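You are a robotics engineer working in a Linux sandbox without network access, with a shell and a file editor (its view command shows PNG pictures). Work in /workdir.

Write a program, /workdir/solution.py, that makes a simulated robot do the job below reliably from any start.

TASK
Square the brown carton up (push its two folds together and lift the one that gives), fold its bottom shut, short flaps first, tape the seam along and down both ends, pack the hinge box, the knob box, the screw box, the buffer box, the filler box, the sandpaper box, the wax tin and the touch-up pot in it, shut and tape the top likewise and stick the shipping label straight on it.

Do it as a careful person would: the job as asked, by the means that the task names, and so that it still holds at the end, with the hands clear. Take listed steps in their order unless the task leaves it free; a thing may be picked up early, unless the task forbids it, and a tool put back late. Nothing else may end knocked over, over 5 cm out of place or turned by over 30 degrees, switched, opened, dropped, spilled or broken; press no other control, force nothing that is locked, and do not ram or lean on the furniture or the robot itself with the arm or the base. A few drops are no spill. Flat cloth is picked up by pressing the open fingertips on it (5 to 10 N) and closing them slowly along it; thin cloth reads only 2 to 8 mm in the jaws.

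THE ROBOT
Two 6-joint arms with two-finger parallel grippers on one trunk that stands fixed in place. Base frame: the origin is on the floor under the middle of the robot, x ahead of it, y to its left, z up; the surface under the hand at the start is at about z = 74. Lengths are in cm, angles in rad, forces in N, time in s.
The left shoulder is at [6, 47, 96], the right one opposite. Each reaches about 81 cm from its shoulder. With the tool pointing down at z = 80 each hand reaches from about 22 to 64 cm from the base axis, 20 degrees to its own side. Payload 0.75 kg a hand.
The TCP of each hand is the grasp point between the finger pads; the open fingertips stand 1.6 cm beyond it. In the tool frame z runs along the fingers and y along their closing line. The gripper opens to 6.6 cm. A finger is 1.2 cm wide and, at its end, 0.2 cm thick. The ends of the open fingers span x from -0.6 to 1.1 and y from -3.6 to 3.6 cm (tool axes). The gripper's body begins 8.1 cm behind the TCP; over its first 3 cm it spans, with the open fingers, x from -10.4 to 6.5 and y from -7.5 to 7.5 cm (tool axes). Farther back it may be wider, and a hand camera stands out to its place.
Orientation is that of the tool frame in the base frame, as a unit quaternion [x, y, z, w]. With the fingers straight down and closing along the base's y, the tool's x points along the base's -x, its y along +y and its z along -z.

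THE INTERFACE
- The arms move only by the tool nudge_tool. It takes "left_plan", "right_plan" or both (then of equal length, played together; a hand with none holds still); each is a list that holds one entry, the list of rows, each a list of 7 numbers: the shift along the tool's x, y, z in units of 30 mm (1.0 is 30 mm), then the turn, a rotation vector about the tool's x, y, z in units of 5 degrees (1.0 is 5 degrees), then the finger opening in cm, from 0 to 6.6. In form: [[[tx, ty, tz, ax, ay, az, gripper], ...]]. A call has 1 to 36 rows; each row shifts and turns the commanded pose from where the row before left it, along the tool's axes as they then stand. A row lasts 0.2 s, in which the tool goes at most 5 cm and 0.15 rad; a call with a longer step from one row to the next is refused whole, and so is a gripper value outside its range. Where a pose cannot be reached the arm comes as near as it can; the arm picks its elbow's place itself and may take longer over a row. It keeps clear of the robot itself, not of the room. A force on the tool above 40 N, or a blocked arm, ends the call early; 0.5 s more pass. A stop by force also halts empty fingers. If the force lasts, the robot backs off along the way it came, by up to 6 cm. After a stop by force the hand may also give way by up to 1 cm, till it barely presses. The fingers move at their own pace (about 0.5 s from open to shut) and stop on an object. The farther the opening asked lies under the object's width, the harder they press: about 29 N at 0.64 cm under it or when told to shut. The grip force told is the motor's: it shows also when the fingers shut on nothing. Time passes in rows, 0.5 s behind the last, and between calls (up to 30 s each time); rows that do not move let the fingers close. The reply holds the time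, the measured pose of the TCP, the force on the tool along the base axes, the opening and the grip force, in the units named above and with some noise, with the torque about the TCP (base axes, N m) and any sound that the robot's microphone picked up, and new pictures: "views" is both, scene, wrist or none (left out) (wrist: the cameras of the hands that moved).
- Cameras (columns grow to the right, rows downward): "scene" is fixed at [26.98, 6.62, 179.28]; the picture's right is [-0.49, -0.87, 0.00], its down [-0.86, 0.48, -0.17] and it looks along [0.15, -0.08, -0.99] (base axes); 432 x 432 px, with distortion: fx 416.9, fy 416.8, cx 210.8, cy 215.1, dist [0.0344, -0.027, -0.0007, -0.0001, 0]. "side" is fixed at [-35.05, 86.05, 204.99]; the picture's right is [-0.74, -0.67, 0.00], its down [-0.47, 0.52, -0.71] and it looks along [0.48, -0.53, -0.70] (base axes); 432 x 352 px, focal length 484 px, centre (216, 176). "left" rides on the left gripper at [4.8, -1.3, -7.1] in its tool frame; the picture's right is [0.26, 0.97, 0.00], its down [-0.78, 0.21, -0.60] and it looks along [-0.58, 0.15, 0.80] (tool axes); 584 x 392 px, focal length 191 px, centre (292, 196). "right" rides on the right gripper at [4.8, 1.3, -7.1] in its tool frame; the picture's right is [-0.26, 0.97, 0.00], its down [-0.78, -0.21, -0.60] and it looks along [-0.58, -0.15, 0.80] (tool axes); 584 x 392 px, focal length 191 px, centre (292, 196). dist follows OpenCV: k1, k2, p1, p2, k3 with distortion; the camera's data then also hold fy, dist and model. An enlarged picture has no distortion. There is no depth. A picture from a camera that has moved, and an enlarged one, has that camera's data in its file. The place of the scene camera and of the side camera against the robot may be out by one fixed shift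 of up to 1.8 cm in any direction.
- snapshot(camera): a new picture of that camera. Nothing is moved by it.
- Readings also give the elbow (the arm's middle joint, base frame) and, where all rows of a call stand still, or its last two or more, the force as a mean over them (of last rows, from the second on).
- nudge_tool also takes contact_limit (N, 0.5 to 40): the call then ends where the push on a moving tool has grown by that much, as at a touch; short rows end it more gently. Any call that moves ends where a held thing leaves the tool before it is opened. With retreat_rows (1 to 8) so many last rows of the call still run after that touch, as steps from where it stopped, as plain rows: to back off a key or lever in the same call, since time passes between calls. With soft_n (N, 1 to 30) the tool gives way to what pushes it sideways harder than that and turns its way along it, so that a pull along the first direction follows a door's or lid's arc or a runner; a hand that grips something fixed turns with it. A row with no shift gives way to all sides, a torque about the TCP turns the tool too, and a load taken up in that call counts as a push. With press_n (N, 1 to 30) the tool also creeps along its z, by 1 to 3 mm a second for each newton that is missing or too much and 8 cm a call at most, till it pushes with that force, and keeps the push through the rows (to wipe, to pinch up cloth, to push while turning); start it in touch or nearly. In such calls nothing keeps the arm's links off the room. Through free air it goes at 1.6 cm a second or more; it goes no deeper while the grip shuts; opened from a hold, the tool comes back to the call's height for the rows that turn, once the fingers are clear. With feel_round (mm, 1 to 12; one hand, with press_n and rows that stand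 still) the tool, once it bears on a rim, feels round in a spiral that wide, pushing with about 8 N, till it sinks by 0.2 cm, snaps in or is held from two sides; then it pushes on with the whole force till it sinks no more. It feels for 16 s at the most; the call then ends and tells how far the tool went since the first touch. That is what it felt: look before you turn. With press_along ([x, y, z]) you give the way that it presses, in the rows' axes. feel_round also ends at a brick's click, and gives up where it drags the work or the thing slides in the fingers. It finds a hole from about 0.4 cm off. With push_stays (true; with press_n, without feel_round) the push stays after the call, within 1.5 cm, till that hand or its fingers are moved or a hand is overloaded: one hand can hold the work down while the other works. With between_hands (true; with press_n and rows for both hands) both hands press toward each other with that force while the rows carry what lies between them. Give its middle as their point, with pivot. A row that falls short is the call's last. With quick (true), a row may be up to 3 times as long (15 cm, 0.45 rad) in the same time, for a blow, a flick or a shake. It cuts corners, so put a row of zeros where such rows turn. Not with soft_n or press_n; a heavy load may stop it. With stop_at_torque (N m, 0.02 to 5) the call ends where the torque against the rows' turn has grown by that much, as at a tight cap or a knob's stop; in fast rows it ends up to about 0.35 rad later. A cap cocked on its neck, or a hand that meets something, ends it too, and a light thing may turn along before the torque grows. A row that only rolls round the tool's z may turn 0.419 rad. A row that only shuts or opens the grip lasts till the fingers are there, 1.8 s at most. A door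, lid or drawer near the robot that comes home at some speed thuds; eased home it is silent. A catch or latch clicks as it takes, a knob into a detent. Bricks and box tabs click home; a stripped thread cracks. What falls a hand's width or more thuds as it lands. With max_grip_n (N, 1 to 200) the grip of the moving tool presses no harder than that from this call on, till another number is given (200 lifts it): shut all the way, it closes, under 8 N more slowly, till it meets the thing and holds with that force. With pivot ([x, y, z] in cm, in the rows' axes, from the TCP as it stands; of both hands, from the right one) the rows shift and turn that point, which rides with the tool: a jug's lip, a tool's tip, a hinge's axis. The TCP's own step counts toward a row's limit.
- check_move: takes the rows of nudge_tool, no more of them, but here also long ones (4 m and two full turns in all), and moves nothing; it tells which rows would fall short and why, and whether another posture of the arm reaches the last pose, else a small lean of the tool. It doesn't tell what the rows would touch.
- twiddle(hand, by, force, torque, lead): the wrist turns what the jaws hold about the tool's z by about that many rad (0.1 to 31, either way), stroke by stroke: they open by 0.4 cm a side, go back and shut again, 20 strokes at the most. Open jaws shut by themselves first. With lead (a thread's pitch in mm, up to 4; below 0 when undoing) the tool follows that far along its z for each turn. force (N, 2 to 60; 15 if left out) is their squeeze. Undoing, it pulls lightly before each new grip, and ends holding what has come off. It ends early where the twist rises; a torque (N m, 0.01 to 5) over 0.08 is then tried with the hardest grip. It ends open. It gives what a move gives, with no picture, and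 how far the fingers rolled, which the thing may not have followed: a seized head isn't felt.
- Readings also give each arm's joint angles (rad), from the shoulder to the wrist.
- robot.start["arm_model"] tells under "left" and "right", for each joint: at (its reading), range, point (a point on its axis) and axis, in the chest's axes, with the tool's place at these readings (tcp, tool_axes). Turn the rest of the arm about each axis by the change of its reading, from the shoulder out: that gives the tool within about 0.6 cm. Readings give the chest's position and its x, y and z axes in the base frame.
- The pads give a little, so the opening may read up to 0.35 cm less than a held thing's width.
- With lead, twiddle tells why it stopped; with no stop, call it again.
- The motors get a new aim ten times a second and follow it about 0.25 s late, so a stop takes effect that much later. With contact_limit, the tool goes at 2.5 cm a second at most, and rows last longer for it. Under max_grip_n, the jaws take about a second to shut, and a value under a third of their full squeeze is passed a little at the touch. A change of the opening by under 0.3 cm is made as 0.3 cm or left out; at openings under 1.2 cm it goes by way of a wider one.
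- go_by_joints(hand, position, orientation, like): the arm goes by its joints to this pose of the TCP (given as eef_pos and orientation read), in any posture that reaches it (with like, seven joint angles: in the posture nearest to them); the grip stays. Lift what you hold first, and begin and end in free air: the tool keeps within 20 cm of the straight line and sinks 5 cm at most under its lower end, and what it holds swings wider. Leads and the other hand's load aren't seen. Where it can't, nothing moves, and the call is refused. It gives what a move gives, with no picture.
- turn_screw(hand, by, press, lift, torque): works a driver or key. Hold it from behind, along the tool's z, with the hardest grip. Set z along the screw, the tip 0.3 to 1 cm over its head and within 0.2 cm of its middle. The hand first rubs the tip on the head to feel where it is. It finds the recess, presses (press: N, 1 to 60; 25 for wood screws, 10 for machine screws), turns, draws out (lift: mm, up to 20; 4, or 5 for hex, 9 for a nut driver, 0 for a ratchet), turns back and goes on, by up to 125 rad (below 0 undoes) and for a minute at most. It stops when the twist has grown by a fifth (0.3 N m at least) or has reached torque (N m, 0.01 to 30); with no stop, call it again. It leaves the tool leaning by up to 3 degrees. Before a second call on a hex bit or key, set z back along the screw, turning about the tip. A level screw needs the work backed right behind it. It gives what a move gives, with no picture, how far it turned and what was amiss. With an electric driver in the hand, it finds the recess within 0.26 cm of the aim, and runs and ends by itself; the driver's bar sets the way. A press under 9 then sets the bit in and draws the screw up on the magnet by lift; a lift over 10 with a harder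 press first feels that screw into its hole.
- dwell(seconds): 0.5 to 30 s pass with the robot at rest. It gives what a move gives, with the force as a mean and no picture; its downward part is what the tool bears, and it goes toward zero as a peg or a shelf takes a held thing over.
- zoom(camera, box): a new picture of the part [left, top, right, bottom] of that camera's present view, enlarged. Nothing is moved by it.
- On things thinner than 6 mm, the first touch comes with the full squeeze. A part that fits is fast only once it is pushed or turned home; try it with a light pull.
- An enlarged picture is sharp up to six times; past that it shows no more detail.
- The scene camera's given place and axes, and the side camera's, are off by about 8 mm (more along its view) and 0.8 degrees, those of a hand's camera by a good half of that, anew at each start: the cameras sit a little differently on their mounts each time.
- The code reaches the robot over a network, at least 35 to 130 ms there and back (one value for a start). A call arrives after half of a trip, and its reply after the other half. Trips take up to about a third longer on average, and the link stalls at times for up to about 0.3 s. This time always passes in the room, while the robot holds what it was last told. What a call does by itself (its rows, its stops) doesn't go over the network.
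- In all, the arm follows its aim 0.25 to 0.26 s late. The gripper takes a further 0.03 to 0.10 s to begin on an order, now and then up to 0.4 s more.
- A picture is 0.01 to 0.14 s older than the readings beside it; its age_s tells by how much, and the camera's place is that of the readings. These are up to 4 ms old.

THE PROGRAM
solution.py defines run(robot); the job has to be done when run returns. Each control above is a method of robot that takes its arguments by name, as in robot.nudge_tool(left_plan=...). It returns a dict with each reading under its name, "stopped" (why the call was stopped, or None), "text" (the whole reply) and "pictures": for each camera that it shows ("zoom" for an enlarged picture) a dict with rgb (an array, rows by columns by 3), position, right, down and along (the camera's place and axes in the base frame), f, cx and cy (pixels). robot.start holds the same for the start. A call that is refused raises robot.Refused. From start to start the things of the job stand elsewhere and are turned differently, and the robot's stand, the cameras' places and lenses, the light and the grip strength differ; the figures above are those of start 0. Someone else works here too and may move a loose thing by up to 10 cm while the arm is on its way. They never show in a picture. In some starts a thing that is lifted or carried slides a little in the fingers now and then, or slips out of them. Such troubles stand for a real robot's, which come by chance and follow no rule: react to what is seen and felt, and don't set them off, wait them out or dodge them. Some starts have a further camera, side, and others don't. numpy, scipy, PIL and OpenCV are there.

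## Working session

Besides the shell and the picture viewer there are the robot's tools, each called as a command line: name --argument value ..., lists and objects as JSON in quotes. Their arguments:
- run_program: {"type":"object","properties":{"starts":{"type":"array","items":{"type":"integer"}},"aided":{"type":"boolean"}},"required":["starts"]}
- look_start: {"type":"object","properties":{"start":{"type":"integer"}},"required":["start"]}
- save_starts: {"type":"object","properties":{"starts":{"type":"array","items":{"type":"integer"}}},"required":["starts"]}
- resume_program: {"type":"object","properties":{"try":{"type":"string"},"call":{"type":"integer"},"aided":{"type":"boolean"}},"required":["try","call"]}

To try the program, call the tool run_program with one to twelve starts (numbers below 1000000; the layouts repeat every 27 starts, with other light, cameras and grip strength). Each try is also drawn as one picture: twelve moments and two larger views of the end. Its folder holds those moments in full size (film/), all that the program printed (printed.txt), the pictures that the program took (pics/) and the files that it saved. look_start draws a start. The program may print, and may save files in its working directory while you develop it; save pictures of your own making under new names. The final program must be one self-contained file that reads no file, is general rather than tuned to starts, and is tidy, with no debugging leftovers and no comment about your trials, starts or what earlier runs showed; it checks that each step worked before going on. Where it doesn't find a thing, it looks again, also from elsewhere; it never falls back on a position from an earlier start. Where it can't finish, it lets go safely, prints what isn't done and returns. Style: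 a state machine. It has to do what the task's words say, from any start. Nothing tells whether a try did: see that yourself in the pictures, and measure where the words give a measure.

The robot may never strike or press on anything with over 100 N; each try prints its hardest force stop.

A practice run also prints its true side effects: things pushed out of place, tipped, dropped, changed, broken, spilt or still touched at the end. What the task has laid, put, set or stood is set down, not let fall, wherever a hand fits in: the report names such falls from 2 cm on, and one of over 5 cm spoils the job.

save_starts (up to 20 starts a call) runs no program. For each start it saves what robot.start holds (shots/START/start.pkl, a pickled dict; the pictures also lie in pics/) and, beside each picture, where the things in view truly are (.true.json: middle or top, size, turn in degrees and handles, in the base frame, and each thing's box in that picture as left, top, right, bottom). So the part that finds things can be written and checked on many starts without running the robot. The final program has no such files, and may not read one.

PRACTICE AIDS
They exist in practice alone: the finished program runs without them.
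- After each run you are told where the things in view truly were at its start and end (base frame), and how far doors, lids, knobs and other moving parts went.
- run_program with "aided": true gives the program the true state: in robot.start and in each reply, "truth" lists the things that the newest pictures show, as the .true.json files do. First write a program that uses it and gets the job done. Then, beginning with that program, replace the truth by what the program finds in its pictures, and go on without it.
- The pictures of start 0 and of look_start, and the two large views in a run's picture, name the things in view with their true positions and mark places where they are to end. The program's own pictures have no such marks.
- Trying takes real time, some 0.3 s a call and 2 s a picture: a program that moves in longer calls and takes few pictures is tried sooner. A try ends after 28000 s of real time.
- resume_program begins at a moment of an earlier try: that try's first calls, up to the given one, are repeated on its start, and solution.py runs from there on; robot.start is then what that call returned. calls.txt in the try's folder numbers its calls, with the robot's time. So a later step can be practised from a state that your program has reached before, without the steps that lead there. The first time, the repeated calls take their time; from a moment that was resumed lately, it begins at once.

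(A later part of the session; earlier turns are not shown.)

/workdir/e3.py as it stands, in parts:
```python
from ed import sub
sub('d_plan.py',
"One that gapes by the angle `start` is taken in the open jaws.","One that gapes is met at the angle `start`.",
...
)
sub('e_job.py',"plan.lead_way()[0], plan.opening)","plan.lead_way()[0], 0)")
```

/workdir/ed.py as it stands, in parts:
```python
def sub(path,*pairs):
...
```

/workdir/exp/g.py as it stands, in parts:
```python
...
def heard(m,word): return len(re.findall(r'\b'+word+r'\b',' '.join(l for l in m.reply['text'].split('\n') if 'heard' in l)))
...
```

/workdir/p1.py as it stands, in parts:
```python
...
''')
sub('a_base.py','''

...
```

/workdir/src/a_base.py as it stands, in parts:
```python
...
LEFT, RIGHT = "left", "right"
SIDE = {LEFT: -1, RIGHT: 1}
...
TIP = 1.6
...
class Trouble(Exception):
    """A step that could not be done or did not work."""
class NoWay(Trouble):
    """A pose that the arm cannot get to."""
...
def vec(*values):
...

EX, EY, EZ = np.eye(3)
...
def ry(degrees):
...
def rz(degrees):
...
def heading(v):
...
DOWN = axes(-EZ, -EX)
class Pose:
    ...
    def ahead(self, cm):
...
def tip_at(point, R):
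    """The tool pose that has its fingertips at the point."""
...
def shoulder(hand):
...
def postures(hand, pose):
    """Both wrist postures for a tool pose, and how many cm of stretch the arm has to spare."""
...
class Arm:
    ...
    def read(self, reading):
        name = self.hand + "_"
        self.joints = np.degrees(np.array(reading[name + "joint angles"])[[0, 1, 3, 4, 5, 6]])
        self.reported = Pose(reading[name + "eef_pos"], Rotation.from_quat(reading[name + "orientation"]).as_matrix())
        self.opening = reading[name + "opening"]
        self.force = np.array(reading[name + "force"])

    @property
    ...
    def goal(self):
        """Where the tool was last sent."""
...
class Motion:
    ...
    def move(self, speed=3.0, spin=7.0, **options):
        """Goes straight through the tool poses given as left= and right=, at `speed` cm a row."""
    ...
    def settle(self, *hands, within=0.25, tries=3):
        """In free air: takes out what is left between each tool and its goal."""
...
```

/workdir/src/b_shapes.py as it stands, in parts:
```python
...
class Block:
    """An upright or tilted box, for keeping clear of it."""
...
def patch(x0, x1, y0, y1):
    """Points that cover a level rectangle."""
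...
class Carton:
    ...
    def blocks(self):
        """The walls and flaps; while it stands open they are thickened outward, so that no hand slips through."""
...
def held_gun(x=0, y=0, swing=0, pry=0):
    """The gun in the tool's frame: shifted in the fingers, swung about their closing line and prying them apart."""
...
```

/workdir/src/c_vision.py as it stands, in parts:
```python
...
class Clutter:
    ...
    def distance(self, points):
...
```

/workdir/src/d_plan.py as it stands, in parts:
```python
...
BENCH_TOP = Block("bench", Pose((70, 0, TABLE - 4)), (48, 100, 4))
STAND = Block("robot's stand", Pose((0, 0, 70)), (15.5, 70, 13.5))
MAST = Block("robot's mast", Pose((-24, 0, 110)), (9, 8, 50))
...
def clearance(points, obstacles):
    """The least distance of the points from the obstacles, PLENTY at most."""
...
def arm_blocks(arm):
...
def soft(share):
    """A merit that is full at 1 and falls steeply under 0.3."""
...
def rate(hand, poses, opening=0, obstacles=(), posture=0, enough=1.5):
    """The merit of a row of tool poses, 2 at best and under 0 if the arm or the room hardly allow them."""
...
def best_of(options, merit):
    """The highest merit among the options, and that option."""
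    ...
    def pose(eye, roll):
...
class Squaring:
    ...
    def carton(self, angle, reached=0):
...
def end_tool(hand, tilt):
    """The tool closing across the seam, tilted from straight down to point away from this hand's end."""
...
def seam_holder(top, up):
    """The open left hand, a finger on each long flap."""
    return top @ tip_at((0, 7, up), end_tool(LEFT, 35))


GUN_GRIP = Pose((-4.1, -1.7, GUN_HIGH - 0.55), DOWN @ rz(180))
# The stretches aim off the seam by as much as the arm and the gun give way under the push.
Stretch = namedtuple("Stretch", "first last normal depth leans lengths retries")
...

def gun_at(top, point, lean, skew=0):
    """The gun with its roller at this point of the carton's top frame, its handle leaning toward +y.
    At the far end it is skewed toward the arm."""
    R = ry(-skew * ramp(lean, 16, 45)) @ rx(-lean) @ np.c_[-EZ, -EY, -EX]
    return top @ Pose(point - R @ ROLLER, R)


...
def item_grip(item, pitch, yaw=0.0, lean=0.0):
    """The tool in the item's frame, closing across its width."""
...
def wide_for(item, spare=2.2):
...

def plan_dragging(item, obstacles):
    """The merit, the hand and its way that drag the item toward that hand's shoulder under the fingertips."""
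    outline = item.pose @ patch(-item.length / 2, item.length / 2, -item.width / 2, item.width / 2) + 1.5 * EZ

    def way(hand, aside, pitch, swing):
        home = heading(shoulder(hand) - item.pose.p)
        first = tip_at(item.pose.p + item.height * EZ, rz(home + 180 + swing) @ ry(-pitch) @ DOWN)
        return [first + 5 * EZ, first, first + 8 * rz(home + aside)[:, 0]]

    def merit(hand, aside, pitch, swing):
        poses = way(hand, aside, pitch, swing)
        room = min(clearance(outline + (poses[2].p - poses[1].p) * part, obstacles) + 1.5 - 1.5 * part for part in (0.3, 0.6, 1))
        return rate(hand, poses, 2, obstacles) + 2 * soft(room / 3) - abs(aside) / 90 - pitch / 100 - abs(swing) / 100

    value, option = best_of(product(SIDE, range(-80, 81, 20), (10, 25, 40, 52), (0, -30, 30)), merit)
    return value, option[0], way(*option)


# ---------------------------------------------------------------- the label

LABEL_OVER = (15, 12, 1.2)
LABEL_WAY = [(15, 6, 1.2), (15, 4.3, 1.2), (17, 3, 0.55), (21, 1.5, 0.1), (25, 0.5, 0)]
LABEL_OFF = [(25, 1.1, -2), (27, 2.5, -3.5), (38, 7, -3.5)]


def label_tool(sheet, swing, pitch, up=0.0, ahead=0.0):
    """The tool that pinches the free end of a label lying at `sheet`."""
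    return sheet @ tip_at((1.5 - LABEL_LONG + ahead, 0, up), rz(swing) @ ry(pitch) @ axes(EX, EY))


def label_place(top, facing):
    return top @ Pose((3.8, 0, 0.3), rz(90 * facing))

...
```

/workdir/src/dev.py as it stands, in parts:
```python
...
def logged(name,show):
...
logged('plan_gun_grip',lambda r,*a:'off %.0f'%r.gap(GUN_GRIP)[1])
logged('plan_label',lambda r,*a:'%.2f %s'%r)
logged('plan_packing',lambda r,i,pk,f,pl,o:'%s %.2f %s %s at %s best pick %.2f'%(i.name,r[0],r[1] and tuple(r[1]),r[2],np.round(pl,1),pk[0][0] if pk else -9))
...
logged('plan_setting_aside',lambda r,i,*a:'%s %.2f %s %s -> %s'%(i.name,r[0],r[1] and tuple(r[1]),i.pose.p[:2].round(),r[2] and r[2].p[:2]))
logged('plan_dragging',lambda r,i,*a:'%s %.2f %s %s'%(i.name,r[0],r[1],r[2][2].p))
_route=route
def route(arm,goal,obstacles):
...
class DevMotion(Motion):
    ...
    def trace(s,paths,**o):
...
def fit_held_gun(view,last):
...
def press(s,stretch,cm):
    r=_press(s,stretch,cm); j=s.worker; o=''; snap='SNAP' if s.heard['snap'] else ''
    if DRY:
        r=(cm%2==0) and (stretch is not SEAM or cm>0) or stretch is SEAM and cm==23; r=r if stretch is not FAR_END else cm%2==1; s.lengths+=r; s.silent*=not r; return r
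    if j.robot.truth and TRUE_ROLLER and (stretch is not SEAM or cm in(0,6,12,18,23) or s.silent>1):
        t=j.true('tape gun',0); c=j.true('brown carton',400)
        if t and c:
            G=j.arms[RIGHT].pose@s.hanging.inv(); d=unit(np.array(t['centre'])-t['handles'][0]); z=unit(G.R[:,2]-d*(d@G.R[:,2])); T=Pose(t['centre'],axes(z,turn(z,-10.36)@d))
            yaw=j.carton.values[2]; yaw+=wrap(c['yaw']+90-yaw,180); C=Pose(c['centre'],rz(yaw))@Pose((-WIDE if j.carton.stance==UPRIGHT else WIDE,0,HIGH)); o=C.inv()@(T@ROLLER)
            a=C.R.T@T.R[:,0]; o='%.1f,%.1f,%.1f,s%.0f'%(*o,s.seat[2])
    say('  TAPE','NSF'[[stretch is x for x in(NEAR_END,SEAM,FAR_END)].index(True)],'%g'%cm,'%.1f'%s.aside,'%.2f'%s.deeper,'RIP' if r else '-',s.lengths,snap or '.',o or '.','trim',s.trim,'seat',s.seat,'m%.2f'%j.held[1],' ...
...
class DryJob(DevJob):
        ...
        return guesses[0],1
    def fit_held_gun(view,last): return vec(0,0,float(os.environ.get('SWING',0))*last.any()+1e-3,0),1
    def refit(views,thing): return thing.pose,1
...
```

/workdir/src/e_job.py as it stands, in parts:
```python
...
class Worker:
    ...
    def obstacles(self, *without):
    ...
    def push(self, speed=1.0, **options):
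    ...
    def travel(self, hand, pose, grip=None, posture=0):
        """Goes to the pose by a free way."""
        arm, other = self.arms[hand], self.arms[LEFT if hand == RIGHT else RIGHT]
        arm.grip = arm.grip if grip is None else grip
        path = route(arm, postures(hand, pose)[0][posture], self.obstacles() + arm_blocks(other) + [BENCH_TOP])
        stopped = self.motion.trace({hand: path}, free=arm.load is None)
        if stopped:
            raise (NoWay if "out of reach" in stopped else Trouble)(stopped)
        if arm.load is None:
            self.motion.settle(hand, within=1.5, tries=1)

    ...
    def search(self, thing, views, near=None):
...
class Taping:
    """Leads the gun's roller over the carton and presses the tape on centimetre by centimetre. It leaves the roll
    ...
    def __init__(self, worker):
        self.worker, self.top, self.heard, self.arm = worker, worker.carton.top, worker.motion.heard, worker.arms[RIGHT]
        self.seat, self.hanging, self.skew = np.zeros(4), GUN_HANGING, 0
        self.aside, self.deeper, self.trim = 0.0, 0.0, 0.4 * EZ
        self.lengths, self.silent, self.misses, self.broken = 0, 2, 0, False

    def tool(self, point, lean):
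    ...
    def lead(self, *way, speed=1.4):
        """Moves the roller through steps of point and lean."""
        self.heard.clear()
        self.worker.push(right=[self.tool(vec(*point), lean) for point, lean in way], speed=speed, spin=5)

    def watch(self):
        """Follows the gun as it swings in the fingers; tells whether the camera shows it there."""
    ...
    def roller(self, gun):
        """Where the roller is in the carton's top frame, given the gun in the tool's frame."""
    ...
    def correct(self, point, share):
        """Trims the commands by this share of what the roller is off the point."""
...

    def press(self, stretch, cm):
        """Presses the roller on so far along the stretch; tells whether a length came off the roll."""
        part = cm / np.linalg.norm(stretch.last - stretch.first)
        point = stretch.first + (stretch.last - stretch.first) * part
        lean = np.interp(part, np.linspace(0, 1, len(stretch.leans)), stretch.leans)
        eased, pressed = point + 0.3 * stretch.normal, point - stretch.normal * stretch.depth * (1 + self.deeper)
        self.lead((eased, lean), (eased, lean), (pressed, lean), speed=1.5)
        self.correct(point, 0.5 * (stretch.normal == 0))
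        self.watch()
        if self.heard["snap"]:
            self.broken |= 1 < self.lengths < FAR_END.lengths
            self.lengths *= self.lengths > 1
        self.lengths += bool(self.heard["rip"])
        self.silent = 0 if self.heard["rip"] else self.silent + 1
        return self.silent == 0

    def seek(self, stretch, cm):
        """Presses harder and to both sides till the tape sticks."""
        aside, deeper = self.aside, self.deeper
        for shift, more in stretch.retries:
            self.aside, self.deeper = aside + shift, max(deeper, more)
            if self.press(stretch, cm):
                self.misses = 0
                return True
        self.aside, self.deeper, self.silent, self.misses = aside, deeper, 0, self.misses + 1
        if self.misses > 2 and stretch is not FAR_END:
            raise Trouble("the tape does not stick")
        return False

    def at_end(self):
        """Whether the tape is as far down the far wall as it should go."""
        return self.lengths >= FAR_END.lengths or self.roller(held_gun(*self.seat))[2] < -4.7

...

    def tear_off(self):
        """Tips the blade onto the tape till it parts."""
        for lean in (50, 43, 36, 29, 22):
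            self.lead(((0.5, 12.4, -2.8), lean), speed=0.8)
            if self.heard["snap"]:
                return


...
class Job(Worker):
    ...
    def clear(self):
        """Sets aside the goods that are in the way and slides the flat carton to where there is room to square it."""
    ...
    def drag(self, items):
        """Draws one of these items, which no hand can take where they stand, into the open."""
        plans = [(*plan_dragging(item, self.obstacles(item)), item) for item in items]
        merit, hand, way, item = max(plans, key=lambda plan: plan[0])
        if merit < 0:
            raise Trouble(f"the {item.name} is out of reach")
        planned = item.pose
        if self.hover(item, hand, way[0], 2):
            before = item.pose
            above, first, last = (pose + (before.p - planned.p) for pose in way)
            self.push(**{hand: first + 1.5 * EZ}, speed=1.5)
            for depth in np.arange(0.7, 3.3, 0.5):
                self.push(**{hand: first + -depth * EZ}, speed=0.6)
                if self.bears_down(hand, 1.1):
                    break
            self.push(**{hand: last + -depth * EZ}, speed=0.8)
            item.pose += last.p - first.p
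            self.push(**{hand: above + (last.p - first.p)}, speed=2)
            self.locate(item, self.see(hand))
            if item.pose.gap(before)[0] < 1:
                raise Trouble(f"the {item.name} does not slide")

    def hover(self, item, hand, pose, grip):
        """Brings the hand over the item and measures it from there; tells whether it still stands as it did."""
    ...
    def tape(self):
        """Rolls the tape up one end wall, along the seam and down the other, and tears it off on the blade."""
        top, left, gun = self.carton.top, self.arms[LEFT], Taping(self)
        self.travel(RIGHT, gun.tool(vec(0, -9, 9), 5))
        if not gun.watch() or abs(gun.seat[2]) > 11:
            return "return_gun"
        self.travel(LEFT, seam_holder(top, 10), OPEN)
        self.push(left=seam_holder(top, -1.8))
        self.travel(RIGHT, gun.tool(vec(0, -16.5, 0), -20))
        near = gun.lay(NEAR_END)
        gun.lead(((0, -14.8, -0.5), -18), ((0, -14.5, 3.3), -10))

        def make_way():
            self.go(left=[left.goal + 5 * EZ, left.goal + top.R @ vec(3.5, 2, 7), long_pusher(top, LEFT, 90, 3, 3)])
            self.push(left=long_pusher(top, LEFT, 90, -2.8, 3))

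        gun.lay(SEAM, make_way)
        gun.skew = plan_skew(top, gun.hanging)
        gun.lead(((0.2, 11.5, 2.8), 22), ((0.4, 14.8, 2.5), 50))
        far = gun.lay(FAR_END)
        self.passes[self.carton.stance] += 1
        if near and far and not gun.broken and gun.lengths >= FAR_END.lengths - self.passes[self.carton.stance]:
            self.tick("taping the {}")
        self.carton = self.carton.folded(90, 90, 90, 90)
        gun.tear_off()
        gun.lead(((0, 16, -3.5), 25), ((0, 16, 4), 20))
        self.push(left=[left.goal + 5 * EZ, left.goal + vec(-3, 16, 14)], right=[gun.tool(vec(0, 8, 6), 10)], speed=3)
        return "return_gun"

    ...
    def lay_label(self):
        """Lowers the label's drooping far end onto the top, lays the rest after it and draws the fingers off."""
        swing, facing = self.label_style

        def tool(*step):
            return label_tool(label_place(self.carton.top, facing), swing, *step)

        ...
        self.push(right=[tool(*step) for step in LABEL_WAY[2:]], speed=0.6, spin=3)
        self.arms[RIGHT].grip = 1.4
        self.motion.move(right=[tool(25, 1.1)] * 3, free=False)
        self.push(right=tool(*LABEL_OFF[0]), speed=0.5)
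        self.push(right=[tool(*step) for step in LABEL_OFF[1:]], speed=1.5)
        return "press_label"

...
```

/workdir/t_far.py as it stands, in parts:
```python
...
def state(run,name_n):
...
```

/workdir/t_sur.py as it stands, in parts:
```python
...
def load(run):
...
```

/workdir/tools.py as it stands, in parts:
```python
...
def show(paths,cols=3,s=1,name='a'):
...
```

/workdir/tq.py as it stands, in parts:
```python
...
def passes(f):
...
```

```bash
cd /workdir; python3 - <<'E'
from tq import *
for f in sorted(glob.glob('runs/093_*/log.txt')):
    for p in passes(f):
        if f[14:17]=='148' and int(p['n'])>200: continue
        s=''
        for st in 'NS':
            s+=' '+''.join(('D' if r['rip'] else 'd') if r['deeper'] and not r['aside'] else ('A' if r['rip'] else 'a') if r['aside'] else '*' if r['rip'] else '-' for r in p['rows'] if r['st']==st)
        R=[r for r in p['rows'] if r['st']=='F']
        print(f[14:17],p['n'],s,' '.join('%s%s(%.1f,%.1f,%.1f)'%('d' if r['deeper'] else '','*' if r['rip'] else '-',r['true'][1],r['true'][2],np.hypot(*r['e'][:2])) for r in R),'=%d'%p['rows'][-1]['n'])
E
```

```text
135 121  *-*- *--*-*-*-*-*-*-*-*-*-*-* -(12.7,0.7,1.2) *(13.3,-2.0,1.0) -(13.4,-2.6,1.0) -(13.2,-3.5,0.9) *(13.3,-4.5,0.9) =16
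135 470  *--* *-*-*-*-*-*-*-*-*-*-*-*- -(12.8,0.7,0.2) -(13.7,-1.4,0.5) d-(13.7,-0.4,0.9) *(13.6,-2.1,0.2) -(13.7,-3.4,0.2) *(13.8,-4.4,0.1) =16
139 153  *--* *---dAaaAaAAaaAaAaAaAAaaaAAaA *(13.2,0.2,0.9) -(13.3,-2.0,0.6) -(13.4,-2.7,0.5) *(13.3,-3.6,0.4) =17
141 134  -dAaaaAa aaaadAaaAaAaaAaaaAaAaaaaaDdddDdDdddDddaA -(13.5,-1.8,1.1) *(13.4,-2.7,1.2) -(13.3,-3.5,1.2) -(13.2,-4.1,1.1) *(13.2,-5.1,1.0) =15
141 280  -DdDd --DddddaaDDdDdDdDdDddDdDdDDdD -(13.1,0.4,1.7) *(13.3,-2.1,1.3) -(13.3,-3.0,1.1) -(13.4,-3.9,1.1) -(13.4,-5.0,1.0) d*(13.4,-4.4,1.2) d-(13.3,-5.5,1.1) =16
141 607  -DdDd -*-*---dAaaaAaaAaaaaadaaaaadaaaaaDdDDddD -(12.7,0.7,1.4) *(13.4,-1.7,1.5) *(13.4,-2.9,1.0) -(13.4,-3.7,1.0) -(13.4,-4.6,1.0) =13
141 751  *-*- *-*-*--*--*---DdDdDddDdDDddaa *(12.6,0.6,1.2) *(13.3,-1.8,1.4) -(13.3,-2.6,1.3) -(13.3,-3.5,1.2) *(13.3,-4.4,1.2) =16
142 125  -DDDd -**--*--*--**-*-*-*--**- -(13.4,-1.0,0.8) -(13.4,-1.7,0.4) d-(13.3,-1.0,0.7) -(13.7,-2.9,0.5) -(13.4,-3.9,0.4) -(13.4,-4.8,0.3) d-(13.3,-4.0,0.6) =14
142 238  *---daAa AaAaAaaAAaaaAaAaAaAaAaAaAa -(13.0,0.4,0.9) -(13.3,-1.1,0.8) d-(13.4,-0.9,0.9) -(13.5,-2.4,0.4) -(13.4,-3.4,0.3) -(13.4,-4.7,0.3) d-(13.4,-3.9,0.7) =14
142 362  **-- *--*-*--**-**---DdDddDDdDd -(12.7,0.9,1.1) -(13.3,-1.7,0.9) d*(13.2,-0.9,1.1) d-(13.2,-2.1,0.9) d-(13.2,-3.0,0.8) d-(13.2,-4.0,0.9) d-(13.2,-3.0,0.8) d-(13.2,-5.0,0.8) =15
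142 664  -DDdD *-*-*-*--*-*---DDddDDdDddD *(12.8,0.7,0.6) -(13.5,-1.5,0.7) -(13.4,-2.4,0.5) *(13.4,-3.5,0.5) =17
144 129  *-*- *--*-*-*---DdDdDdDDddDDddD *(12.9,0.6,0.9) *(13.4,-1.3,0.9) *(13.4,-2.3,0.8) =17
144 418  *--* *-*-*-*-*-*-*-*-*-*-*-*- *(12.7,0.7,0.4) -(13.4,-1.4,0.8) -(13.5,-2.0,0.7) -(13.5,-3.3,0.6) d*(13.5,-2.4,0.8) d-(13.5,-3.5,0.9) d*(13.5,-4.5,0.8) =17
145 136  **-* *--*-*-*-*-*-*-*-*-*-*-* *(13.2,-1.1,1.1) *(13.2,-2.1,0.7) =17
145 480  *---Dd -**-*--*--*--*--*---DdDdDddaa -(12.7,0.7,0.4) -(13.4,-1.6,0.5) *(13.5,-2.4,0.4) -(13.5,-3.4,0.5) *(13.5,-4.1,0.5) =14
145 604  *-** *-*-*-*-*-*-*--**-*-*-*- -(12.9,0.7,0.5) *(13.6,-1.6,0.8) *(13.6,-2.5,0.7) =17
148 137  *--* *--*-*-*-*---daa*-*-*-*-*-* *(13.5,-2.0,1.1) -(13.5,-2.9,0.8) *(13.5,-4.1,0.7) -(13.7,-5.6,0.4) =15
150 125  **-- *--*-*-*-*--**-*--**-*-* *(13.4,-1.1,1.3) *(13.3,-1.9,0.9) -(13.3,-2.9,0.7) -(13.4,-3.8,0.7) -(13.3,-4.8,0.7) d*(13.3,-4.1,0.9) =17
153 159  **-* *-*-*-*-*-*-*-*-*-*-*-*- *(13.0,0.5,0.6) -(13.4,-1.3,0.4) -(13.4,-2.1,0.2) -(13.4,-3.2,0.3) d-(13.4,-2.5,0.5) -(13.2,-4.1,0.1) d-(13.4,-4.9,0.4) =16
153 477  *--* *-*---daa-**-*--*-*--*-*-*-daa -(13.6,-0.6,0.2) *(13.6,-1.5,0.4) -(13.6,-2.4,0.4) -(13.6,-3.7,0.4) -(13.6,-4.5,0.3) d*(13.7,-3.8,0.4) d-(13.6,-4.8,0.2) d-(13.7,-5.1,0.3) =14
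153 604  -DDdD ***---DddDdDdddDdDDddDDddDdd -(13.8,-0.7,0.4) d-(13.6,-0.8,0.3) -(14.1,-1.8,0.4) -(14.0,-2.9,0.5) -(13.9,-3.7,0.6) d-(13.7,-3.0,0.4) -(13.7,-4.7,0.7) =15
153 728  -DDdD -*-*--**-*-*-*-*-*-*-*-- -(13.6,0.1,0.4) d*(13.7,-0.4,0.3) d-(13.7,-1.5,0.3) d*(13.7,-2.5,0.4) d-(13.7,-3.6,0.4) d-(13.7,-4.5,0.4) d-(13.8,-5.1,0.3) =16
155 133  *---DD -*--**--*-**-*---DdDdDdDdD *(13.3,-1.1,1.1) -(13.4,-2.0,1.0) *(13.3,-2.8,0.9) =17
155 429  *-*- *-*-*-*-*-*-*-*--**-*-*- *(13.5,-0.6,1.1) -(13.4,-1.6,0.9) *(13.4,-2.5,0.8) -(13.5,-3.6,0.7) *(13.4,-4.4,0.7) =17
158 116  *-*- *--*-*-*-*-*---DdDddDDdDdD -(12.9,0.5,1.5) *(13.3,-1.9,1.2) -(13.3,-2.9,0.8) *(13.3,-3.9,0.8) -(13.2,-4.8,0.7) =16
158 429  **-* **-*--*-*---daa*-*-*-*-*---DD -(12.4,1.1,0.9) *(13.7,-2.1,0.8) -(13.6,-2.7,0.6) *(13.6,-3.6,0.5) =17
161 105  *--* *--*-*-*-*-*-*-*-*--*---DD -(12.7,0.7,1.8) *(13.1,-2.4,1.4) -(13.3,-3.1,1.3) *(13.4,-4.1,1.2) -(13.3,-4.8,1.2) =16
161 437  *-** **-*-*-*-*-*-*-*--*-*-*- -(12.7,0.7,0.6) *(13.4,-1.5,0.9) *(13.5,-2.5,0.7) =17
```

```bash
cd /workdir; python3 - <<'E'
from tq import *
for s,n in (('153','604'),('142','125'),('135','470'),('145','136')):
    for p in passes('runs/093_start%s/log.txt'%s):
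        if p['n']==n:
            print(s,n)
            for r in [r for r in p['rows'] if r['st']=='F'][1:6:2]: print('  ',r['cm'],r['deeper'],r['rip'],'true',r['true'],'est',r['est'],'trim',r['trim'],'seat',r['seat'],'e',r['e'],'F',r['F'])
Y=np.array([-.8,.6,0])
import collections
for st,nrm in (('S',np.array([0,0,1.])),('F',Y)):
    H=collections.defaultdict(list)
    for f in sorted(glob.glob('runs/093_*/log.txt')):
        for p in passes(f):
            if f[14:17]=='148' and int(p['n'])>200: continue
            R=[r for r in p['rows'] if r['st']==st]
            for a,b in zip(R,R[1:]):
                if not a['rip'] and b['cm']>a['cm'] and b['aside']==0: H[round(b['e']@nrm/.2)].append(b['rip'])
    print(st,[(round(k*.2,1),len(v),round(np.mean(v),2)) for k,v in sorted(H.items())])
for f in sorted(glob.glob('runs/093_*/log.txt')):
    L=open(f).read().split('\n'); o=[]
    for a,b in zip(L,L[1:]):
        if ' tape:2183 ' in a:
            m=re.search(r'e\[([^]]*)\].*T\[([^]]*)\]',b); o.append('%.1f/%.2f'%(np.array(m[1].split(),float)@Y,np.array(m[2].split(),float)@[-.6,-.8,0]))
    print(f[14:17],*o,end=' | ')
E
```

```text
153 604
   0.0 0.4 False true [ 0.4 13.6 -0.8] est [ 0.3 12.3 -0.8] trim [0.2 0.4 0.9] seat [  1.1   0.4 -16.   -3.5] e [ 0.3  0.1 -0.7] F [-4. 11. -6.]
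   2.0 0.0 False true [ 0.2 14.  -2.9] est [ 0.5 12.9 -2.8] trim [0.2 0.4 0.9] seat [  1.    0.4 -15.2  -4. ] e [ 0.5  0.1 -0.8] F [-3. 10. -8.]
   2.0 0.4 False true [ 0.2 13.7 -3. ] est [ 0.3 12.6 -3. ] trim [0.2 0.4 1. ] seat [  0.9   0.3 -16.2  -4.2] e [ 0.4  0.1 -0.7] F [-4. 11. -7.]
142 125
   1.0 0.0 False true [ 0.5 13.4 -1.7] est [ 0.3 13.  -1.9] trim [-0.  -0.2  0.8] seat [  1.2   0.2 -10.2  -4.5] e [-0.3  0.3 -0.7] F [-4. 13. -5.]
   2.0 0.0 False true [ 0.3 13.7 -2.9] est [ 0.3 13.2 -3. ] trim [-0.  -0.2  0.7] seat [  1.4   0.2 -10.8  -5. ] e [-0.4  0.3 -0.7] F [-2. 12. -6.]
   4.0 0.0 False true [ 0.5 13.4 -4.8] est [ 0.4 13.  -5.1] trim [-0.  -0.2  0.7] seat [  1.4   0.1 -10.5  -5. ] e [-0.2  0.2 -0.7] F [-3. 11. -5.]
135 470
   1.0 0.0 False true [-0.2 13.7 -1.4] est [ 0.6 12.8 -1.5] trim [0.1 0.1 1. ] seat [ 0.1  0.1 -7.8 -1. ] e [-0.5  0.2 -0.8] F [-6. 14. -7.]
   2.0 0.0 True true [-0.4 13.6 -2.1] est [ 0.2 12.9 -2.3] trim [0.1 0.1 1. ] seat [ 0.1  0.1 -8.8 -2.2] e [-0.2  0.1 -0.7] F [-5. 13. -7.]
   4.0 0.0 True true [-0.3 13.8 -4.4] est [ 0.4 12.9 -4.5] trim [0.1 0.1 1.1] seat [ 0.1  0.2 -8.  -2.5] e [-0.1  0.1 -0.8] F [-4. 12. -9.]
145 136
   1.0 0.0 True true [ 0.1 13.2 -2.1] est [ 0.7 13.9 -2.3] trim [ 0.  -0.2  1.2] seat [ 0.6  0.2 -1.8 -5.5] e [-0.7  0.2 -0.8] F [-6. 15. -5.]
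S [(-0.8, 6, np.float64(0.83)), (-0.6, 8, np.float64(0.25)), (-0.4, 34, np.float64(0.62)), (-0.2, 94, np.float64(0.7)), (0.0, 87, np.float64(0.77)), (0.2, 54, np.float64(0.78)), (0.4, 22, np.float64(0.68)), (0.6, 5, np.float64(0.8)), (0.8, 1, np.float64(0.0)), (1.2, 2, np.float64(0.5))]
F [(-0.6, 1, np.float64(0.0)), (-0.4, 3, np.float64(0.0)), (-0.2, 6, np.float64(0.33)), (0.0, 1, np.float64(0.0)), (0.2, 6, np.float64(0.33)), (0.4, 8, np.float64(0.38)), (0.6, 6, np.float64(0.33)), (0.8, 16, np.float64(0.56)), (1.0, 5, np.float64(0.2)), (1.2, 4, np.float64(1.0)), (1.4, 2, np.float64(1.0))]
135 -0.2/0.03 -0.2/-0.06 | 139 -0.2/0.00 | 141 -0.6/-0.08 -0.7/-0.08 -0.5/-0.10 -0.5/-0.05 | 142 -0.6/-0.05 -0.5/-0.02 -0.6/-0.02 -0.2/-0.01 | 144 -0.6/-0.06 -0.4/-0.06 | 145 -0.2/-0.01 -0.3/-0.04 -0.4/-0.04 | Traceback (most recent call last):
  File "<stdin>", line 22, in <module>
TypeError: 'NoneType' object is not subscriptable
```

```bash
cd /workdir; grep -n "class Clutter" -A62 src/c_vision.py | cut -c1-190; python3 - <<'E'
from t_far import *
d=state('093_start139',429); C=pickle.load(open('runs/093_start139/clutter.pkl','rb')); it=d['items']['buffer box']; print(it.pose.p,it.yaw)
xs=np.arange(30,52); 
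for y in np.arange(34,17,-1):
    print('%2d'%y,' '.join('%2d'%max([0]+[z-74 for z in np.arange(75,100) if C.distance(np.array([[x,y,z]],float))[0]<0]) for x in xs))
print('  ',*xs)
E
```

```text
408:class Clutter:
409-    """The rest of what stands on the bench: all room through which no view has shown the bare bench."""
410-
411-    CELLS = (80, 140, 32)
412-    name, low, high = "clutter", vec(10, -75, TABLE + 0.5), vec(90, 65, TABLE + 32)
413-
414-    def __init__(self, views, things):
415-        cells = np.moveaxis(np.indices(self.CELLS), 0, -1) + self.low
416-        bare = np.zeros(self.CELLS, int)
417-        for view in views:
418-            bare += view.colour_at(cells, view.colours == BENCH)
419-        bench = np.zeros(self.CELLS[:2], np.uint8)
420-        seen = cv2.morphologyEx(np.uint8(bare[:, :, 0] > 1), cv2.MORPH_OPEN, np.ones((3, 3)))
421-        cv2.fillConvexPoly(bench, cv2.convexHull(cv2.findNonZero(seen)), 1)
422-        self.inland = ndimage.distance_transform_edt(bench)
423-        taken = (bare[:, :, 0] == 0) & (self.inland > 2)
424-        for block in (block for thing in things for block in thing.blocks()):
425-            taken &= block.distance(cells[:, :, 0] * vec(1, 1, 0) + EZ * block.pose.p[2]) > 1.6
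426-        taken = ndimage.binary_opening(taken, np.ones((2, 2)))
427-        self.solid = np.logical_and.accumulate((bare == 0) & taken[..., None], axis=2)
428-        self.field = np.float32(ndimage.distance_transform_edt(~self.solid) - ndimage.distance_transform_edt(self.solid)) - 0.5
429-
430-    def distance(self, points):
431-        cells = points - self.low
432-        beyond = np.linalg.norm(cells - np.clip(cells, 0, np.array(self.CELLS) - 1), axis=-1)
433-        return ndimage.map_coordinates(self.field, np.moveaxis(cells, -1, 0), order=1, mode="nearest") + beyond
434-
435-    def margin(self, points):
436-        """How far inside the bench's edge the points lie."""
437-        return ndimage.map_coordinates(self.inland, (points - self.low)[:, :2].T, order=1, mode="nearest")
[39.08 25.31 74.  ] -3.3000000000000003
34  6  5  3  0  0  4  5  5 20 19  5  5  5  5 18 20 19 14  4  4  7 19
33  6  5  3  0  0  4  5  6 20 19  5  5  5  5 20 21 19  6  4  4  9 20
32  6  5  3  0  0  4  5  6 21 20  6  6  6  6 22 21 19  4  4  7 10 21
31  6  5  3  0  0  4  6  6 21 20  6  6  6  6 19 18  5  5  7  8 15 18
30  7  5  3  0  0  4  6  7 21 18  8  6  6  7 10 11  5  5  8 11 11  5
29  7  5  3  0  0  0  7  7 11  9  7  7  7  7  5  3  4  6  6  6  5  4
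28  7  5  3  0  0  0  0  0  0  0  0  0  0  0  0  0  0  0  0  0  0  0
27  5  5  3  0  0  0  0  0  0  0  0  0  0  0  0  0  0  0  0  0  0  0
26  0  0  0  0  0  0  0  0  0  0  0  0  0  0  0  0  0  0  0  0  0  0
25  0  0  0  0  0  0  0  0  0  0  0  0  0  0  0  0  0  0  0  0  0  0
24  0  0  0  0  0  0  0  0  0  0  0  0  0  0  0  0  0  0  0  0  0  0
23  0  0  0  0  0  0  0  0  0  0  0  0  0  0  0  0  0  0  0  0  0  0
22  0  0  0  0  0  0  0  0  0  0  0  0  0  0  0  0  0  0  0  0  0  0
21  0  0  0  0  0  0  0  0  0  0  0  0  0  0  0  0  0  0  0  0  0  0
20  0  0  0  0  0  0  0  0  0  0  0  0  0  0  0  0  0  0  0  0  0  0
19  0  0  0  0  0  0  0  0  0  0  0  0  0  0  0  0  0  0  0  0  0  0
18  0  0  0  0  0  0  0  0  0  0  0  0  0  0  0  0  0  0  0  0  0  0
   30 31 32 33 34 35 36 37 38 39 40 41 42 43 44 45 46 47 48 49 50 51
```

```bash
cd /workdir; python3 - <<'E'
from tools import *
r='runs/093_start139'
P=sorted(glob.glob(r+'/pics/*_left.png'))
show([P[2],P[3],P[5],P[7]],2,1,'a')
E
```

```text
(no output)
```

View /workdir/v/a.png

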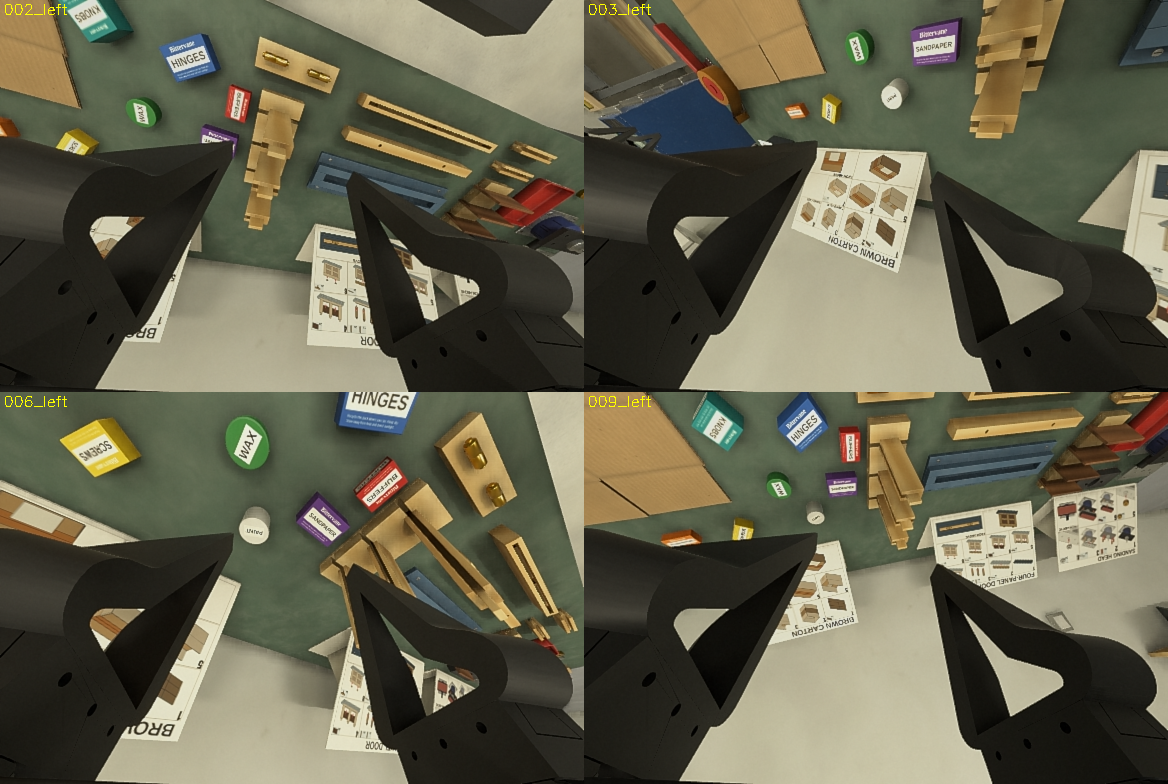

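```bash
cd /workdir; cat > t_buf.py <<'E'
from t_far import *
d=state('093_start139',429); C=pickle.load(open('runs/093_start139/clutter.pkl','rb')); it=d['items']['buffer box']
O=[C,STAND,MAST]+d['carton'].blocks()
for dy in (0,-.7):
    it.pose=it.pose+dy*EY
    R=[]
    for pitch,yaw,off,lean in product(range(-48,49,12),(0,180),(0,-12,12,-24,24,-36,36),(0,-9,9,-17,17,-25,25)):
        g=it.pose@item_grip(it,pitch,yaw+off,lean); R.append((round(rate(LEFT,[g,g+4*EZ],wide_for(it,2.2+abs(off)/20),O,enough=1.2),2),pitch,yaw,off,lean))
    R.sort(reverse=True); print(dy,R[:8]); print([r for r in R if abs(r[3])<30 and abs(r[4])<20][:4]);print([r for r in R if abs(r[3])<30][:4])
    R=[]
    for pitch,yaw,lean in product(range(-48,49,12),(90,270),(0,-9,9)):
        g=it.pose@item_grip(it,pitch,yaw,lean); R.append((round(rate(LEFT,[g,g+4*EZ],6.6,O,enough=1.2),2),pitch,yaw,lean))
    R.sort(reverse=True); print('across',R[:5])
    R=[]
    for head,pitch,roll in product(range(-180,180,20),(0,12,25,40),(0,45,90,135,180,-45,-90,-135)):
        g=tip_at(it.pose.p+EZ,rz(head)@ry(-pitch)@DOWN@rz(roll)); R.append((round(rate(LEFT,[g,g+4*EZ,g+vec(0,-6,0)],2,O),2),head,pitch,roll))
    R.sort(reverse=True); print('drag',R[:8])
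E
python3 t_buf.py | sed 's/np.float64//g'
```

```text
0 [((1.42), 12, 180, 0, -25), ((1.42), -12, 0, 0, 25), ((1.41), 24, 180, 0, -25), ((1.41), -24, 0, 0, 25), ((1.36), 0, 180, 0, -25), ((1.36), 0, 0, 0, 25), ((1.33), 12, 0, 0, 25), ((1.21), -12, 180, 0, -25)]
[((-3.87), 48, 180, -12, -17), ((-3.87), -48, 0, -12, 17), ((-4.02), 48, 0, 24, 17), ((-4.02), -48, 180, 24, -17)]
[((1.42), 12, 180, 0, -25), ((1.42), -12, 0, 0, 25), ((1.41), 24, 180, 0, -25), ((1.41), -24, 0, 0, 25)]
across [((1.51), 36, 90, -9), ((1.37), 36, 90, 9), ((1.31), 36, 90, 0), ((-1.66), -24, 270, 0), ((-1.72), -24, 270, 9)]
drag [((1.69), 20, 40, -90), ((1.49), 40, 25, -90), ((1.34), 20, 40, -135), ((1.16), 140, 40, 45), ((1.05), 140, 40, -135), ((0.75), 140, 40, 135), ((-0.07), 20, 25, -90), ((-0.24), 120, 25, 90)]
-0.7 [(2, 12, 180, 0, -25), (2, -12, 0, 0, 25), ((1.99), 24, 180, 0, -25), ((1.99), -24, 0, 0, 25), ((1.97), 0, 180, 0, -25), ((1.97), 0, 0, 0, 25), ((1.95), 12, 0, 0, 25), ((1.93), -12, 180, 0, -25)]
[((1.51), 48, 0, 24, 17), ((1.51), -48, 180, 24, -17), ((1.5), 36, 180, -12, -17), ((1.5), -36, 0, -12, 17)]
[(2, 12, 180, 0, -25), (2, -12, 0, 0, 25), ((1.99), 24, 180, 0, -25), ((1.99), -24, 0, 0, 25)]
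across [((-0.87), 36, 90, -9), ((-0.96), 36, 90, 9), ((-1.42), -12, 270, -9), ((-1.96), 36, 90, 0), ((-4.02), 24, 90, 9)]
drag [((1.79), 20, 40, -90), ((1.65), 160, 25, -135), ((1.38), 80, 12, 45), ((1.32), 0, 40, 180), ((1.3), 20, 25, -90), ((1.24), 20, 12, -90), ((1.0), 140, 40, 45), ((0.92), 160, 40, -135)]
```

```bash
cd /workdir; cp -r src src_c19; cat ed.py; cat > /tmp/e1.py <<'E'
import sys; sys.path.insert(0,'/workdir')
from ed import sub
sub('a_base.py','''        self.force = np.array(reading[name + "force"])
''','''        self.force, self.torque = np.array(reading[name + "force"]), np.array(reading[name + "wrist_torque"])
''')
sub('d_plan.py',
('# The stretches aim off','def gun_at'),'''# The stretches aim off the seam by as much as the arm and the gun yield to the push; `give` is how far the hand
# should stay behind its goal when the roller presses hard enough.
Stretch = namedtuple("Stretch", "first last normal depth give leans lengths retries")
RETRIES = ((0, 0.4), (0.9, 0.4), (-0.9, 0.4))
NEAR_END = Stretch(vec(-0.5, -13.6, -3.1), vec(-0.6, -13.6, -0.1), -EY, 2.1, None, (-20, -20), 2, RETRIES)
SEAM = Stretch(vec(-0.35, -12, 1.4), vec(0.1, 10.8, 1.4), EZ, 0.9, 0.2, (-12, -12, -5, 16), 14, RETRIES)
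FAR_END = Stretch(vec(0.4, 13.6, 0.3), vec(0.4, 13.6, -3.7), EY, 1.9, 1.05, (66, 66), 16, RETRIES[:1])


''',
'tip_at((0, 7, up), end_tool(LEFT, 35))','tip_at((0, 4.2, up), end_tool(LEFT, 35))',
('def plan_dragging','# ---------------------------------------------------------------- the label'),'''def plan_dragging(item, obstacles):
    """The merit, the hand and its way that drag the item toward that hand's shoulder: with the fingertips behind
    its far edge or, where there is no room for them, pressed on its top."""
    half = vec(item.length, item.width) / 2
    outline = item.pose @ patch(-half[0], half[0], -half[1], half[1]) + 1.5 * EZ
    room = obstacles + [Block("bench", BENCH_TOP.pose + -EZ, BENCH_TOP.half)]

    def pull(hand, aside):
        return rz(heading(shoulder(hand) - item.pose.p) + aside)[:, 0]

    def way(hand, aside, beyond, swing, pitch, roll):
        along = pull(hand, aside)
        edge = 1 / np.max(np.abs(along @ item.pose.R)[:2] / half)
        tip = item.pose.p - along * (edge + beyond) + max(item.height - 2, 0.9) * EZ
        first = tip_at(tip, rz(heading(-pull(hand, swing))) @ ry(-pitch) @ DOWN @ rz(roll))
        return [first + 7 * EZ, first, first + 8 * along]

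    def free(hand, aside):
        least = min(clearance(outline + 8 * pull(hand, aside) * part, obstacles) + 1.5 - 1.5 * part for part in (0.3, 0.6, 1))
        return 2 * soft(least / 3) - abs(aside) / 90

    def merit(hand, aside, beyond, swing, pitch, roll):
        awkward = pitch / 100 + abs(swing) / 100 + abs(roll) / 200 - beyond / 1.5
        return rate(hand, way(hand, aside, beyond, swing, pitch, roll), 1.4, room, enough=1.0) - awkward + ways[hand, aside]

    ways = {option: free(*option) for option in product(SIDE, range(-80, 81, 20))}
    styles = list(product((0.9, 0.3, -1), (0, -30, 30, -60, 60), (10, 25, 40, 52), (0, -90, 90)))
    value, option = best_of([(*one, *style) for one in ways if ways[one] > -1.5 or one[1] == 0 for style in styles], merit)
    return value, option[0], way(*option)


''')
open('/workdir/src/d_plan.py','a').write('''

def plan_pinning(sheet, obstacles):
    """The merit and the pose in which the left fingertips hold down the far half of the label."""
    def pose(swing, pitch, roll):
        point = sheet @ vec(2.8, 0, -0.3)
        return tip_at(point, rz(heading(point - shoulder(LEFT)) + swing) @ ry(-pitch) @ DOWN @ rz(roll))

    def merit(swing, pitch, roll):
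        way = [pose(swing, pitch, roll) + up * EZ for up in (5, -1)]
        return rate(LEFT, way, 2, obstacles, enough=3) - abs(swing) / 200 - pitch / 100 - abs(roll) / 200

    value, option = best_of(product((0, -25, 25, -50, 50), (5, 15, 25, 35), (0, -35, 35, -70, 70)), merit)
    return value, pose(*option)
''')
sub('e_job.py',
('        """Goes to the pose by a free way."""','        if arm.load is None:\n            self.motion.settle(hand, within=1.5'),'''        """Goes to the pose by a free way; tries again if the wrist does not come over into that posture."""
        arm, other = self.arms[hand], self.arms[LEFT if hand == RIGHT else RIGHT]
        arm.grip = arm.grip if grip is None else grip
        for _ in range(3):
            path = route(arm, postures(hand, pose)[0][posture], self.obstacles() + arm_blocks(other) + [BENCH_TOP])
            stopped = self.motion.trace({hand: path}, free=arm.load is None)
            if stopped and "out of reach" not in stopped:
                raise Trouble(stopped)
            if not stopped and np.abs(arm.joints - arm.aim).max() < 45:
                break
            arm.aim = arm.joints.copy()
        else:
            raise NoWay(f"the {hand} hand does not get there")
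''',
'''        self.lengths, self.silent, self.misses, self.broken = 0, 2, 0, False
''','''        self.lengths, self.silent, self.misses, self.broken, self.down = 0, 2, 0, False, 0.0
''',
('    def press(self, stretch, cm):','    def seek(self'),'''    def press(self, stretch, cm):
        """Presses the roller on so far along the stretch; tells whether a length came off the roll."""
        part = cm / np.linalg.norm(stretch.last - stretch.first)
        point = stretch.first + (stretch.last - stretch.first) * part
        lean = np.interp(part, np.linspace(0, 1, len(stretch.leans)), stretch.leans)
        eased, pressed = point + 0.3 * stretch.normal, point - stretch.normal * stretch.depth * (1 + self.deeper)
        self.heard.clear()
        for _ in range(3):
            self.lead((eased, lean), (eased, lean), (pressed, lean), speed=1.5)
            if not cm or self.firm_up(stretch) < 0.45 or self.heard["rip"]:
                break
        self.correct(point, 0.5 * (stretch.normal == 0))
        self.watch()
        if self.heard["snap"]:
            self.broken |= self.lengths > 1 and self.down < 1.3
            self.lengths *= self.lengths > 1
        if self.heard["rip"] and stretch is FAR_END:
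            self.down = max(self.down, self.depth())
        self.lengths += bool(self.heard["rip"])
        self.silent = 0 if self.heard["rip"] else self.silent + 1
        return self.silent == 0

    def firm_up(self, stretch):
        """Trims the commands so that the roller presses as hard as it should; returns what give the hand lacked."""
        if stretch.give is None:
            return 0
        lack = stretch.give + 0.8 * self.deeper - (self.arm.pose.p - self.arm.goal.p) @ self.top.R @ stretch.normal
        self.trim = np.clip(self.trim - 0.7 * np.clip(lack, -0.5, 1) * stretch.normal, -1.6, 2.2)
        return lack

''',
('    def at_end(self):','    def tear_off'),'''    def depth(self):
        """How far under the carton's top the roller is."""
        return -self.roller(held_gun(*self.seat))[2]

    def lay(self, stretch, halfway=None):
        """Tapes the stretch, going back where a length is overdue; returns how many lengths it has laid there."""
        length, cm, before = round(np.linalg.norm(stretch.last - stretch.first)), 0, self.lengths
        self.aside, self.deeper = self.aside / 2, 0
        self.lead((stretch.first + 1.2 * stretch.normal, stretch.leans[0]))
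        self.correct(stretch.first + 1.2 * stretch.normal, 0.7)
        while cm <= length:
            if halfway and cm > 9:
                halfway = halfway()
            if not self.press(stretch, cm) and self.silent > 2:
                back = max(cm - 1, 0)
                cm = back if self.seek(stretch, back) else cm
            if stretch is FAR_END and cm and (self.down > 3.2 or self.depth() > 4.7):
                break
            cm += 1
        else:
            if self.lengths < stretch.lengths and self.silent:
                self.seek(stretch, length + 0.4)
        return self.lengths - before

    def climb(self):
        """Lifts the roller over the near edge, and higher if the edge holds it back."""
        for rise in (0, 3):
            self.lead(((0, -14.8 - rise / 2, rise - 0.5), -18), ((0, -14.5 - rise / 3, rise + 3.3), -10),
                      (SEAM.first + (1.2 + rise) * EZ, SEAM.leans[0]))
            if self.arm.torque @ self.top.R[:, 0] > -0.3:
                return

''',
'''        self.heard.clear()
        self.worker.push(right=''','''        self.worker.push(right=''',
'''        for lean in (50, 43, 36, 29, 22):
''','''        self.heard.clear()
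        for lean in (50, 43, 36, 29, 22):
''',
'''        gun.lead(((0, -14.8, -0.5), -18), ((0, -14.5, 3.3), -10))
''','''        gun.climb()
''',
'        far = gun.lay(FAR_END)\n','        gun.lay(FAR_END)\n',
'if near and far and not gun.broken and','if near and gun.down > 1.3 and not gun.broken and',
('        if self.hover(item, hand, way[0], 2):','            item.pose += last.p'),'''        if self.hover(item, hand, way[0], 1.4):
            before = item.pose
            above, first, last = (pose + (before.p - planned.p) for pose in way)
            self.push(**{hand: [first, last]}, speed=0.8)
''',
('        """Lowers the label\'s drooping','        swing, facing = self.label_style'),'''        """Lowers the label's drooping far end onto the top and lays the rest after it. The left hand holds it
        down while the right fingers, to which it sticks, are drawn off."""
''',
('        self.arms[RIGHT].grip = 1.4\n','        return "press_label"'),'''        merit, pin = plan_pinning(label_place(self.carton.top, facing), self.obstacles(self.carton) + arm_blocks(self.arms[RIGHT]))
        if merit > 0:
            self.travel(LEFT, pin + 5 * EZ, 2)
            self.push(left=pin + -1.2 * EZ)
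        self.arms[RIGHT].grip = 1.4
        self.motion.move(right=[tool(25, 1.1)] * 3, free=False)
        self.push(right=tool(*LABEL_OFF[0]), speed=0.5)
        self.push(right=[tool(*step) for step in LABEL_OFF[1:]], speed=1.5)
        if merit > 0:
            self.push(left=pin + 7 * EZ, speed=2)
''')
sub('dev.py',"logged('plan_label',","logged('plan_pinning',lambda r,*a:'%.2f %s'%(r[0],r[1].R[:,2]))\nlogged('plan_label',",
"lambda r,i,*a:'%s %.2f %s %s'%(i.name,r[0],r[1],r[2][2].p))","lambda r,i,*a:'%s %.2f %s tip %s pull %s z %s y %s'%(i.name,r[0],r[1],r[2][1].ahead(TIP).p-i.pose.p,r[2][2].p-r[2][1].p,r[2][1].R[:,2],r[2][1].R[:,1]))",
"s.lengths+=r; s.silent*=not r; return r","s.lengths+=r; s.silent*=not r; s.down=cm*(stretch is FAR_END); return r",
"    def fit_held_gun(view,last): return vec(0,0,float","    Taping.firm_up=lambda s,st:0\n    def fit_held_gun(view,last): return vec(0,0,float")
E
python3 /tmp/e1.py; sed -n '/^class Taping/,/^# ---/p' src/e_job.py | grep -n "heard" ; cat dr.sh; grep -n "wrist_torque" dry.py
```

```text
def sub(path,*pairs):
    s=open('/workdir/src/'+path).read()
    for a,b in zip(pairs[::2],pairs[1::2]):
        if isinstance(a,tuple):
            assert s.count(a[0])==1,(a[0],s.count(a[0])); i=s.index(a[0]); j=s.index(a[1],i+1) if a[1] else len(s); s=s[:i]+b+s[j:]
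        else:
            assert s.count(a)==1,(a,s.count(a)); s=s.replace(a,b)
    open('/workdir/src/'+path,'w').write(s)
6:        self.worker, self.top, self.heard, self.arm = worker, worker.carton.top, worker.motion.heard, worker.arms[RIGHT]
40:        self.heard.clear()
43:            if not cm or self.firm_up(stretch) < 0.45 or self.heard["rip"]:
47:        if self.heard["snap"]:
50:        if self.heard["rip"] and stretch is FAR_END:
52:        self.lengths += bool(self.heard["rip"])
53:        self.silent = 0 if self.heard["rip"] else self.silent + 1
111:        self.heard.clear()
114:            if self.heard["snap"]:
#!/bin/bash
# dr.sh starts : dry runs, warnings grouped
python3 dry.py $1; cd /tmp/dry; L=$( [ $1 = all ] && seq 0 26 || echo $1 | tr , ' ')
for k in $L; do grep -E '^FAIL|^TROUBLE' $k/log.txt | cut -c1-140 | sed "s/^/$k /"; grep WARN $k/log.txt | sed -E 's/ at [0-9]+\/[0-9]+//g; s/ q=\[[^]]*\]//g; s/ -?[0-9.]+(;|$)/\1/g; s/ +WARN //' | sort -u | sed "s/$/@$k/"; done | awk -F@ 'NF==1{print;next}{a[$1]=a[$1]" "$2}END{for(k in a)print k":"a[k]}' | sort | cut -c1-170
```

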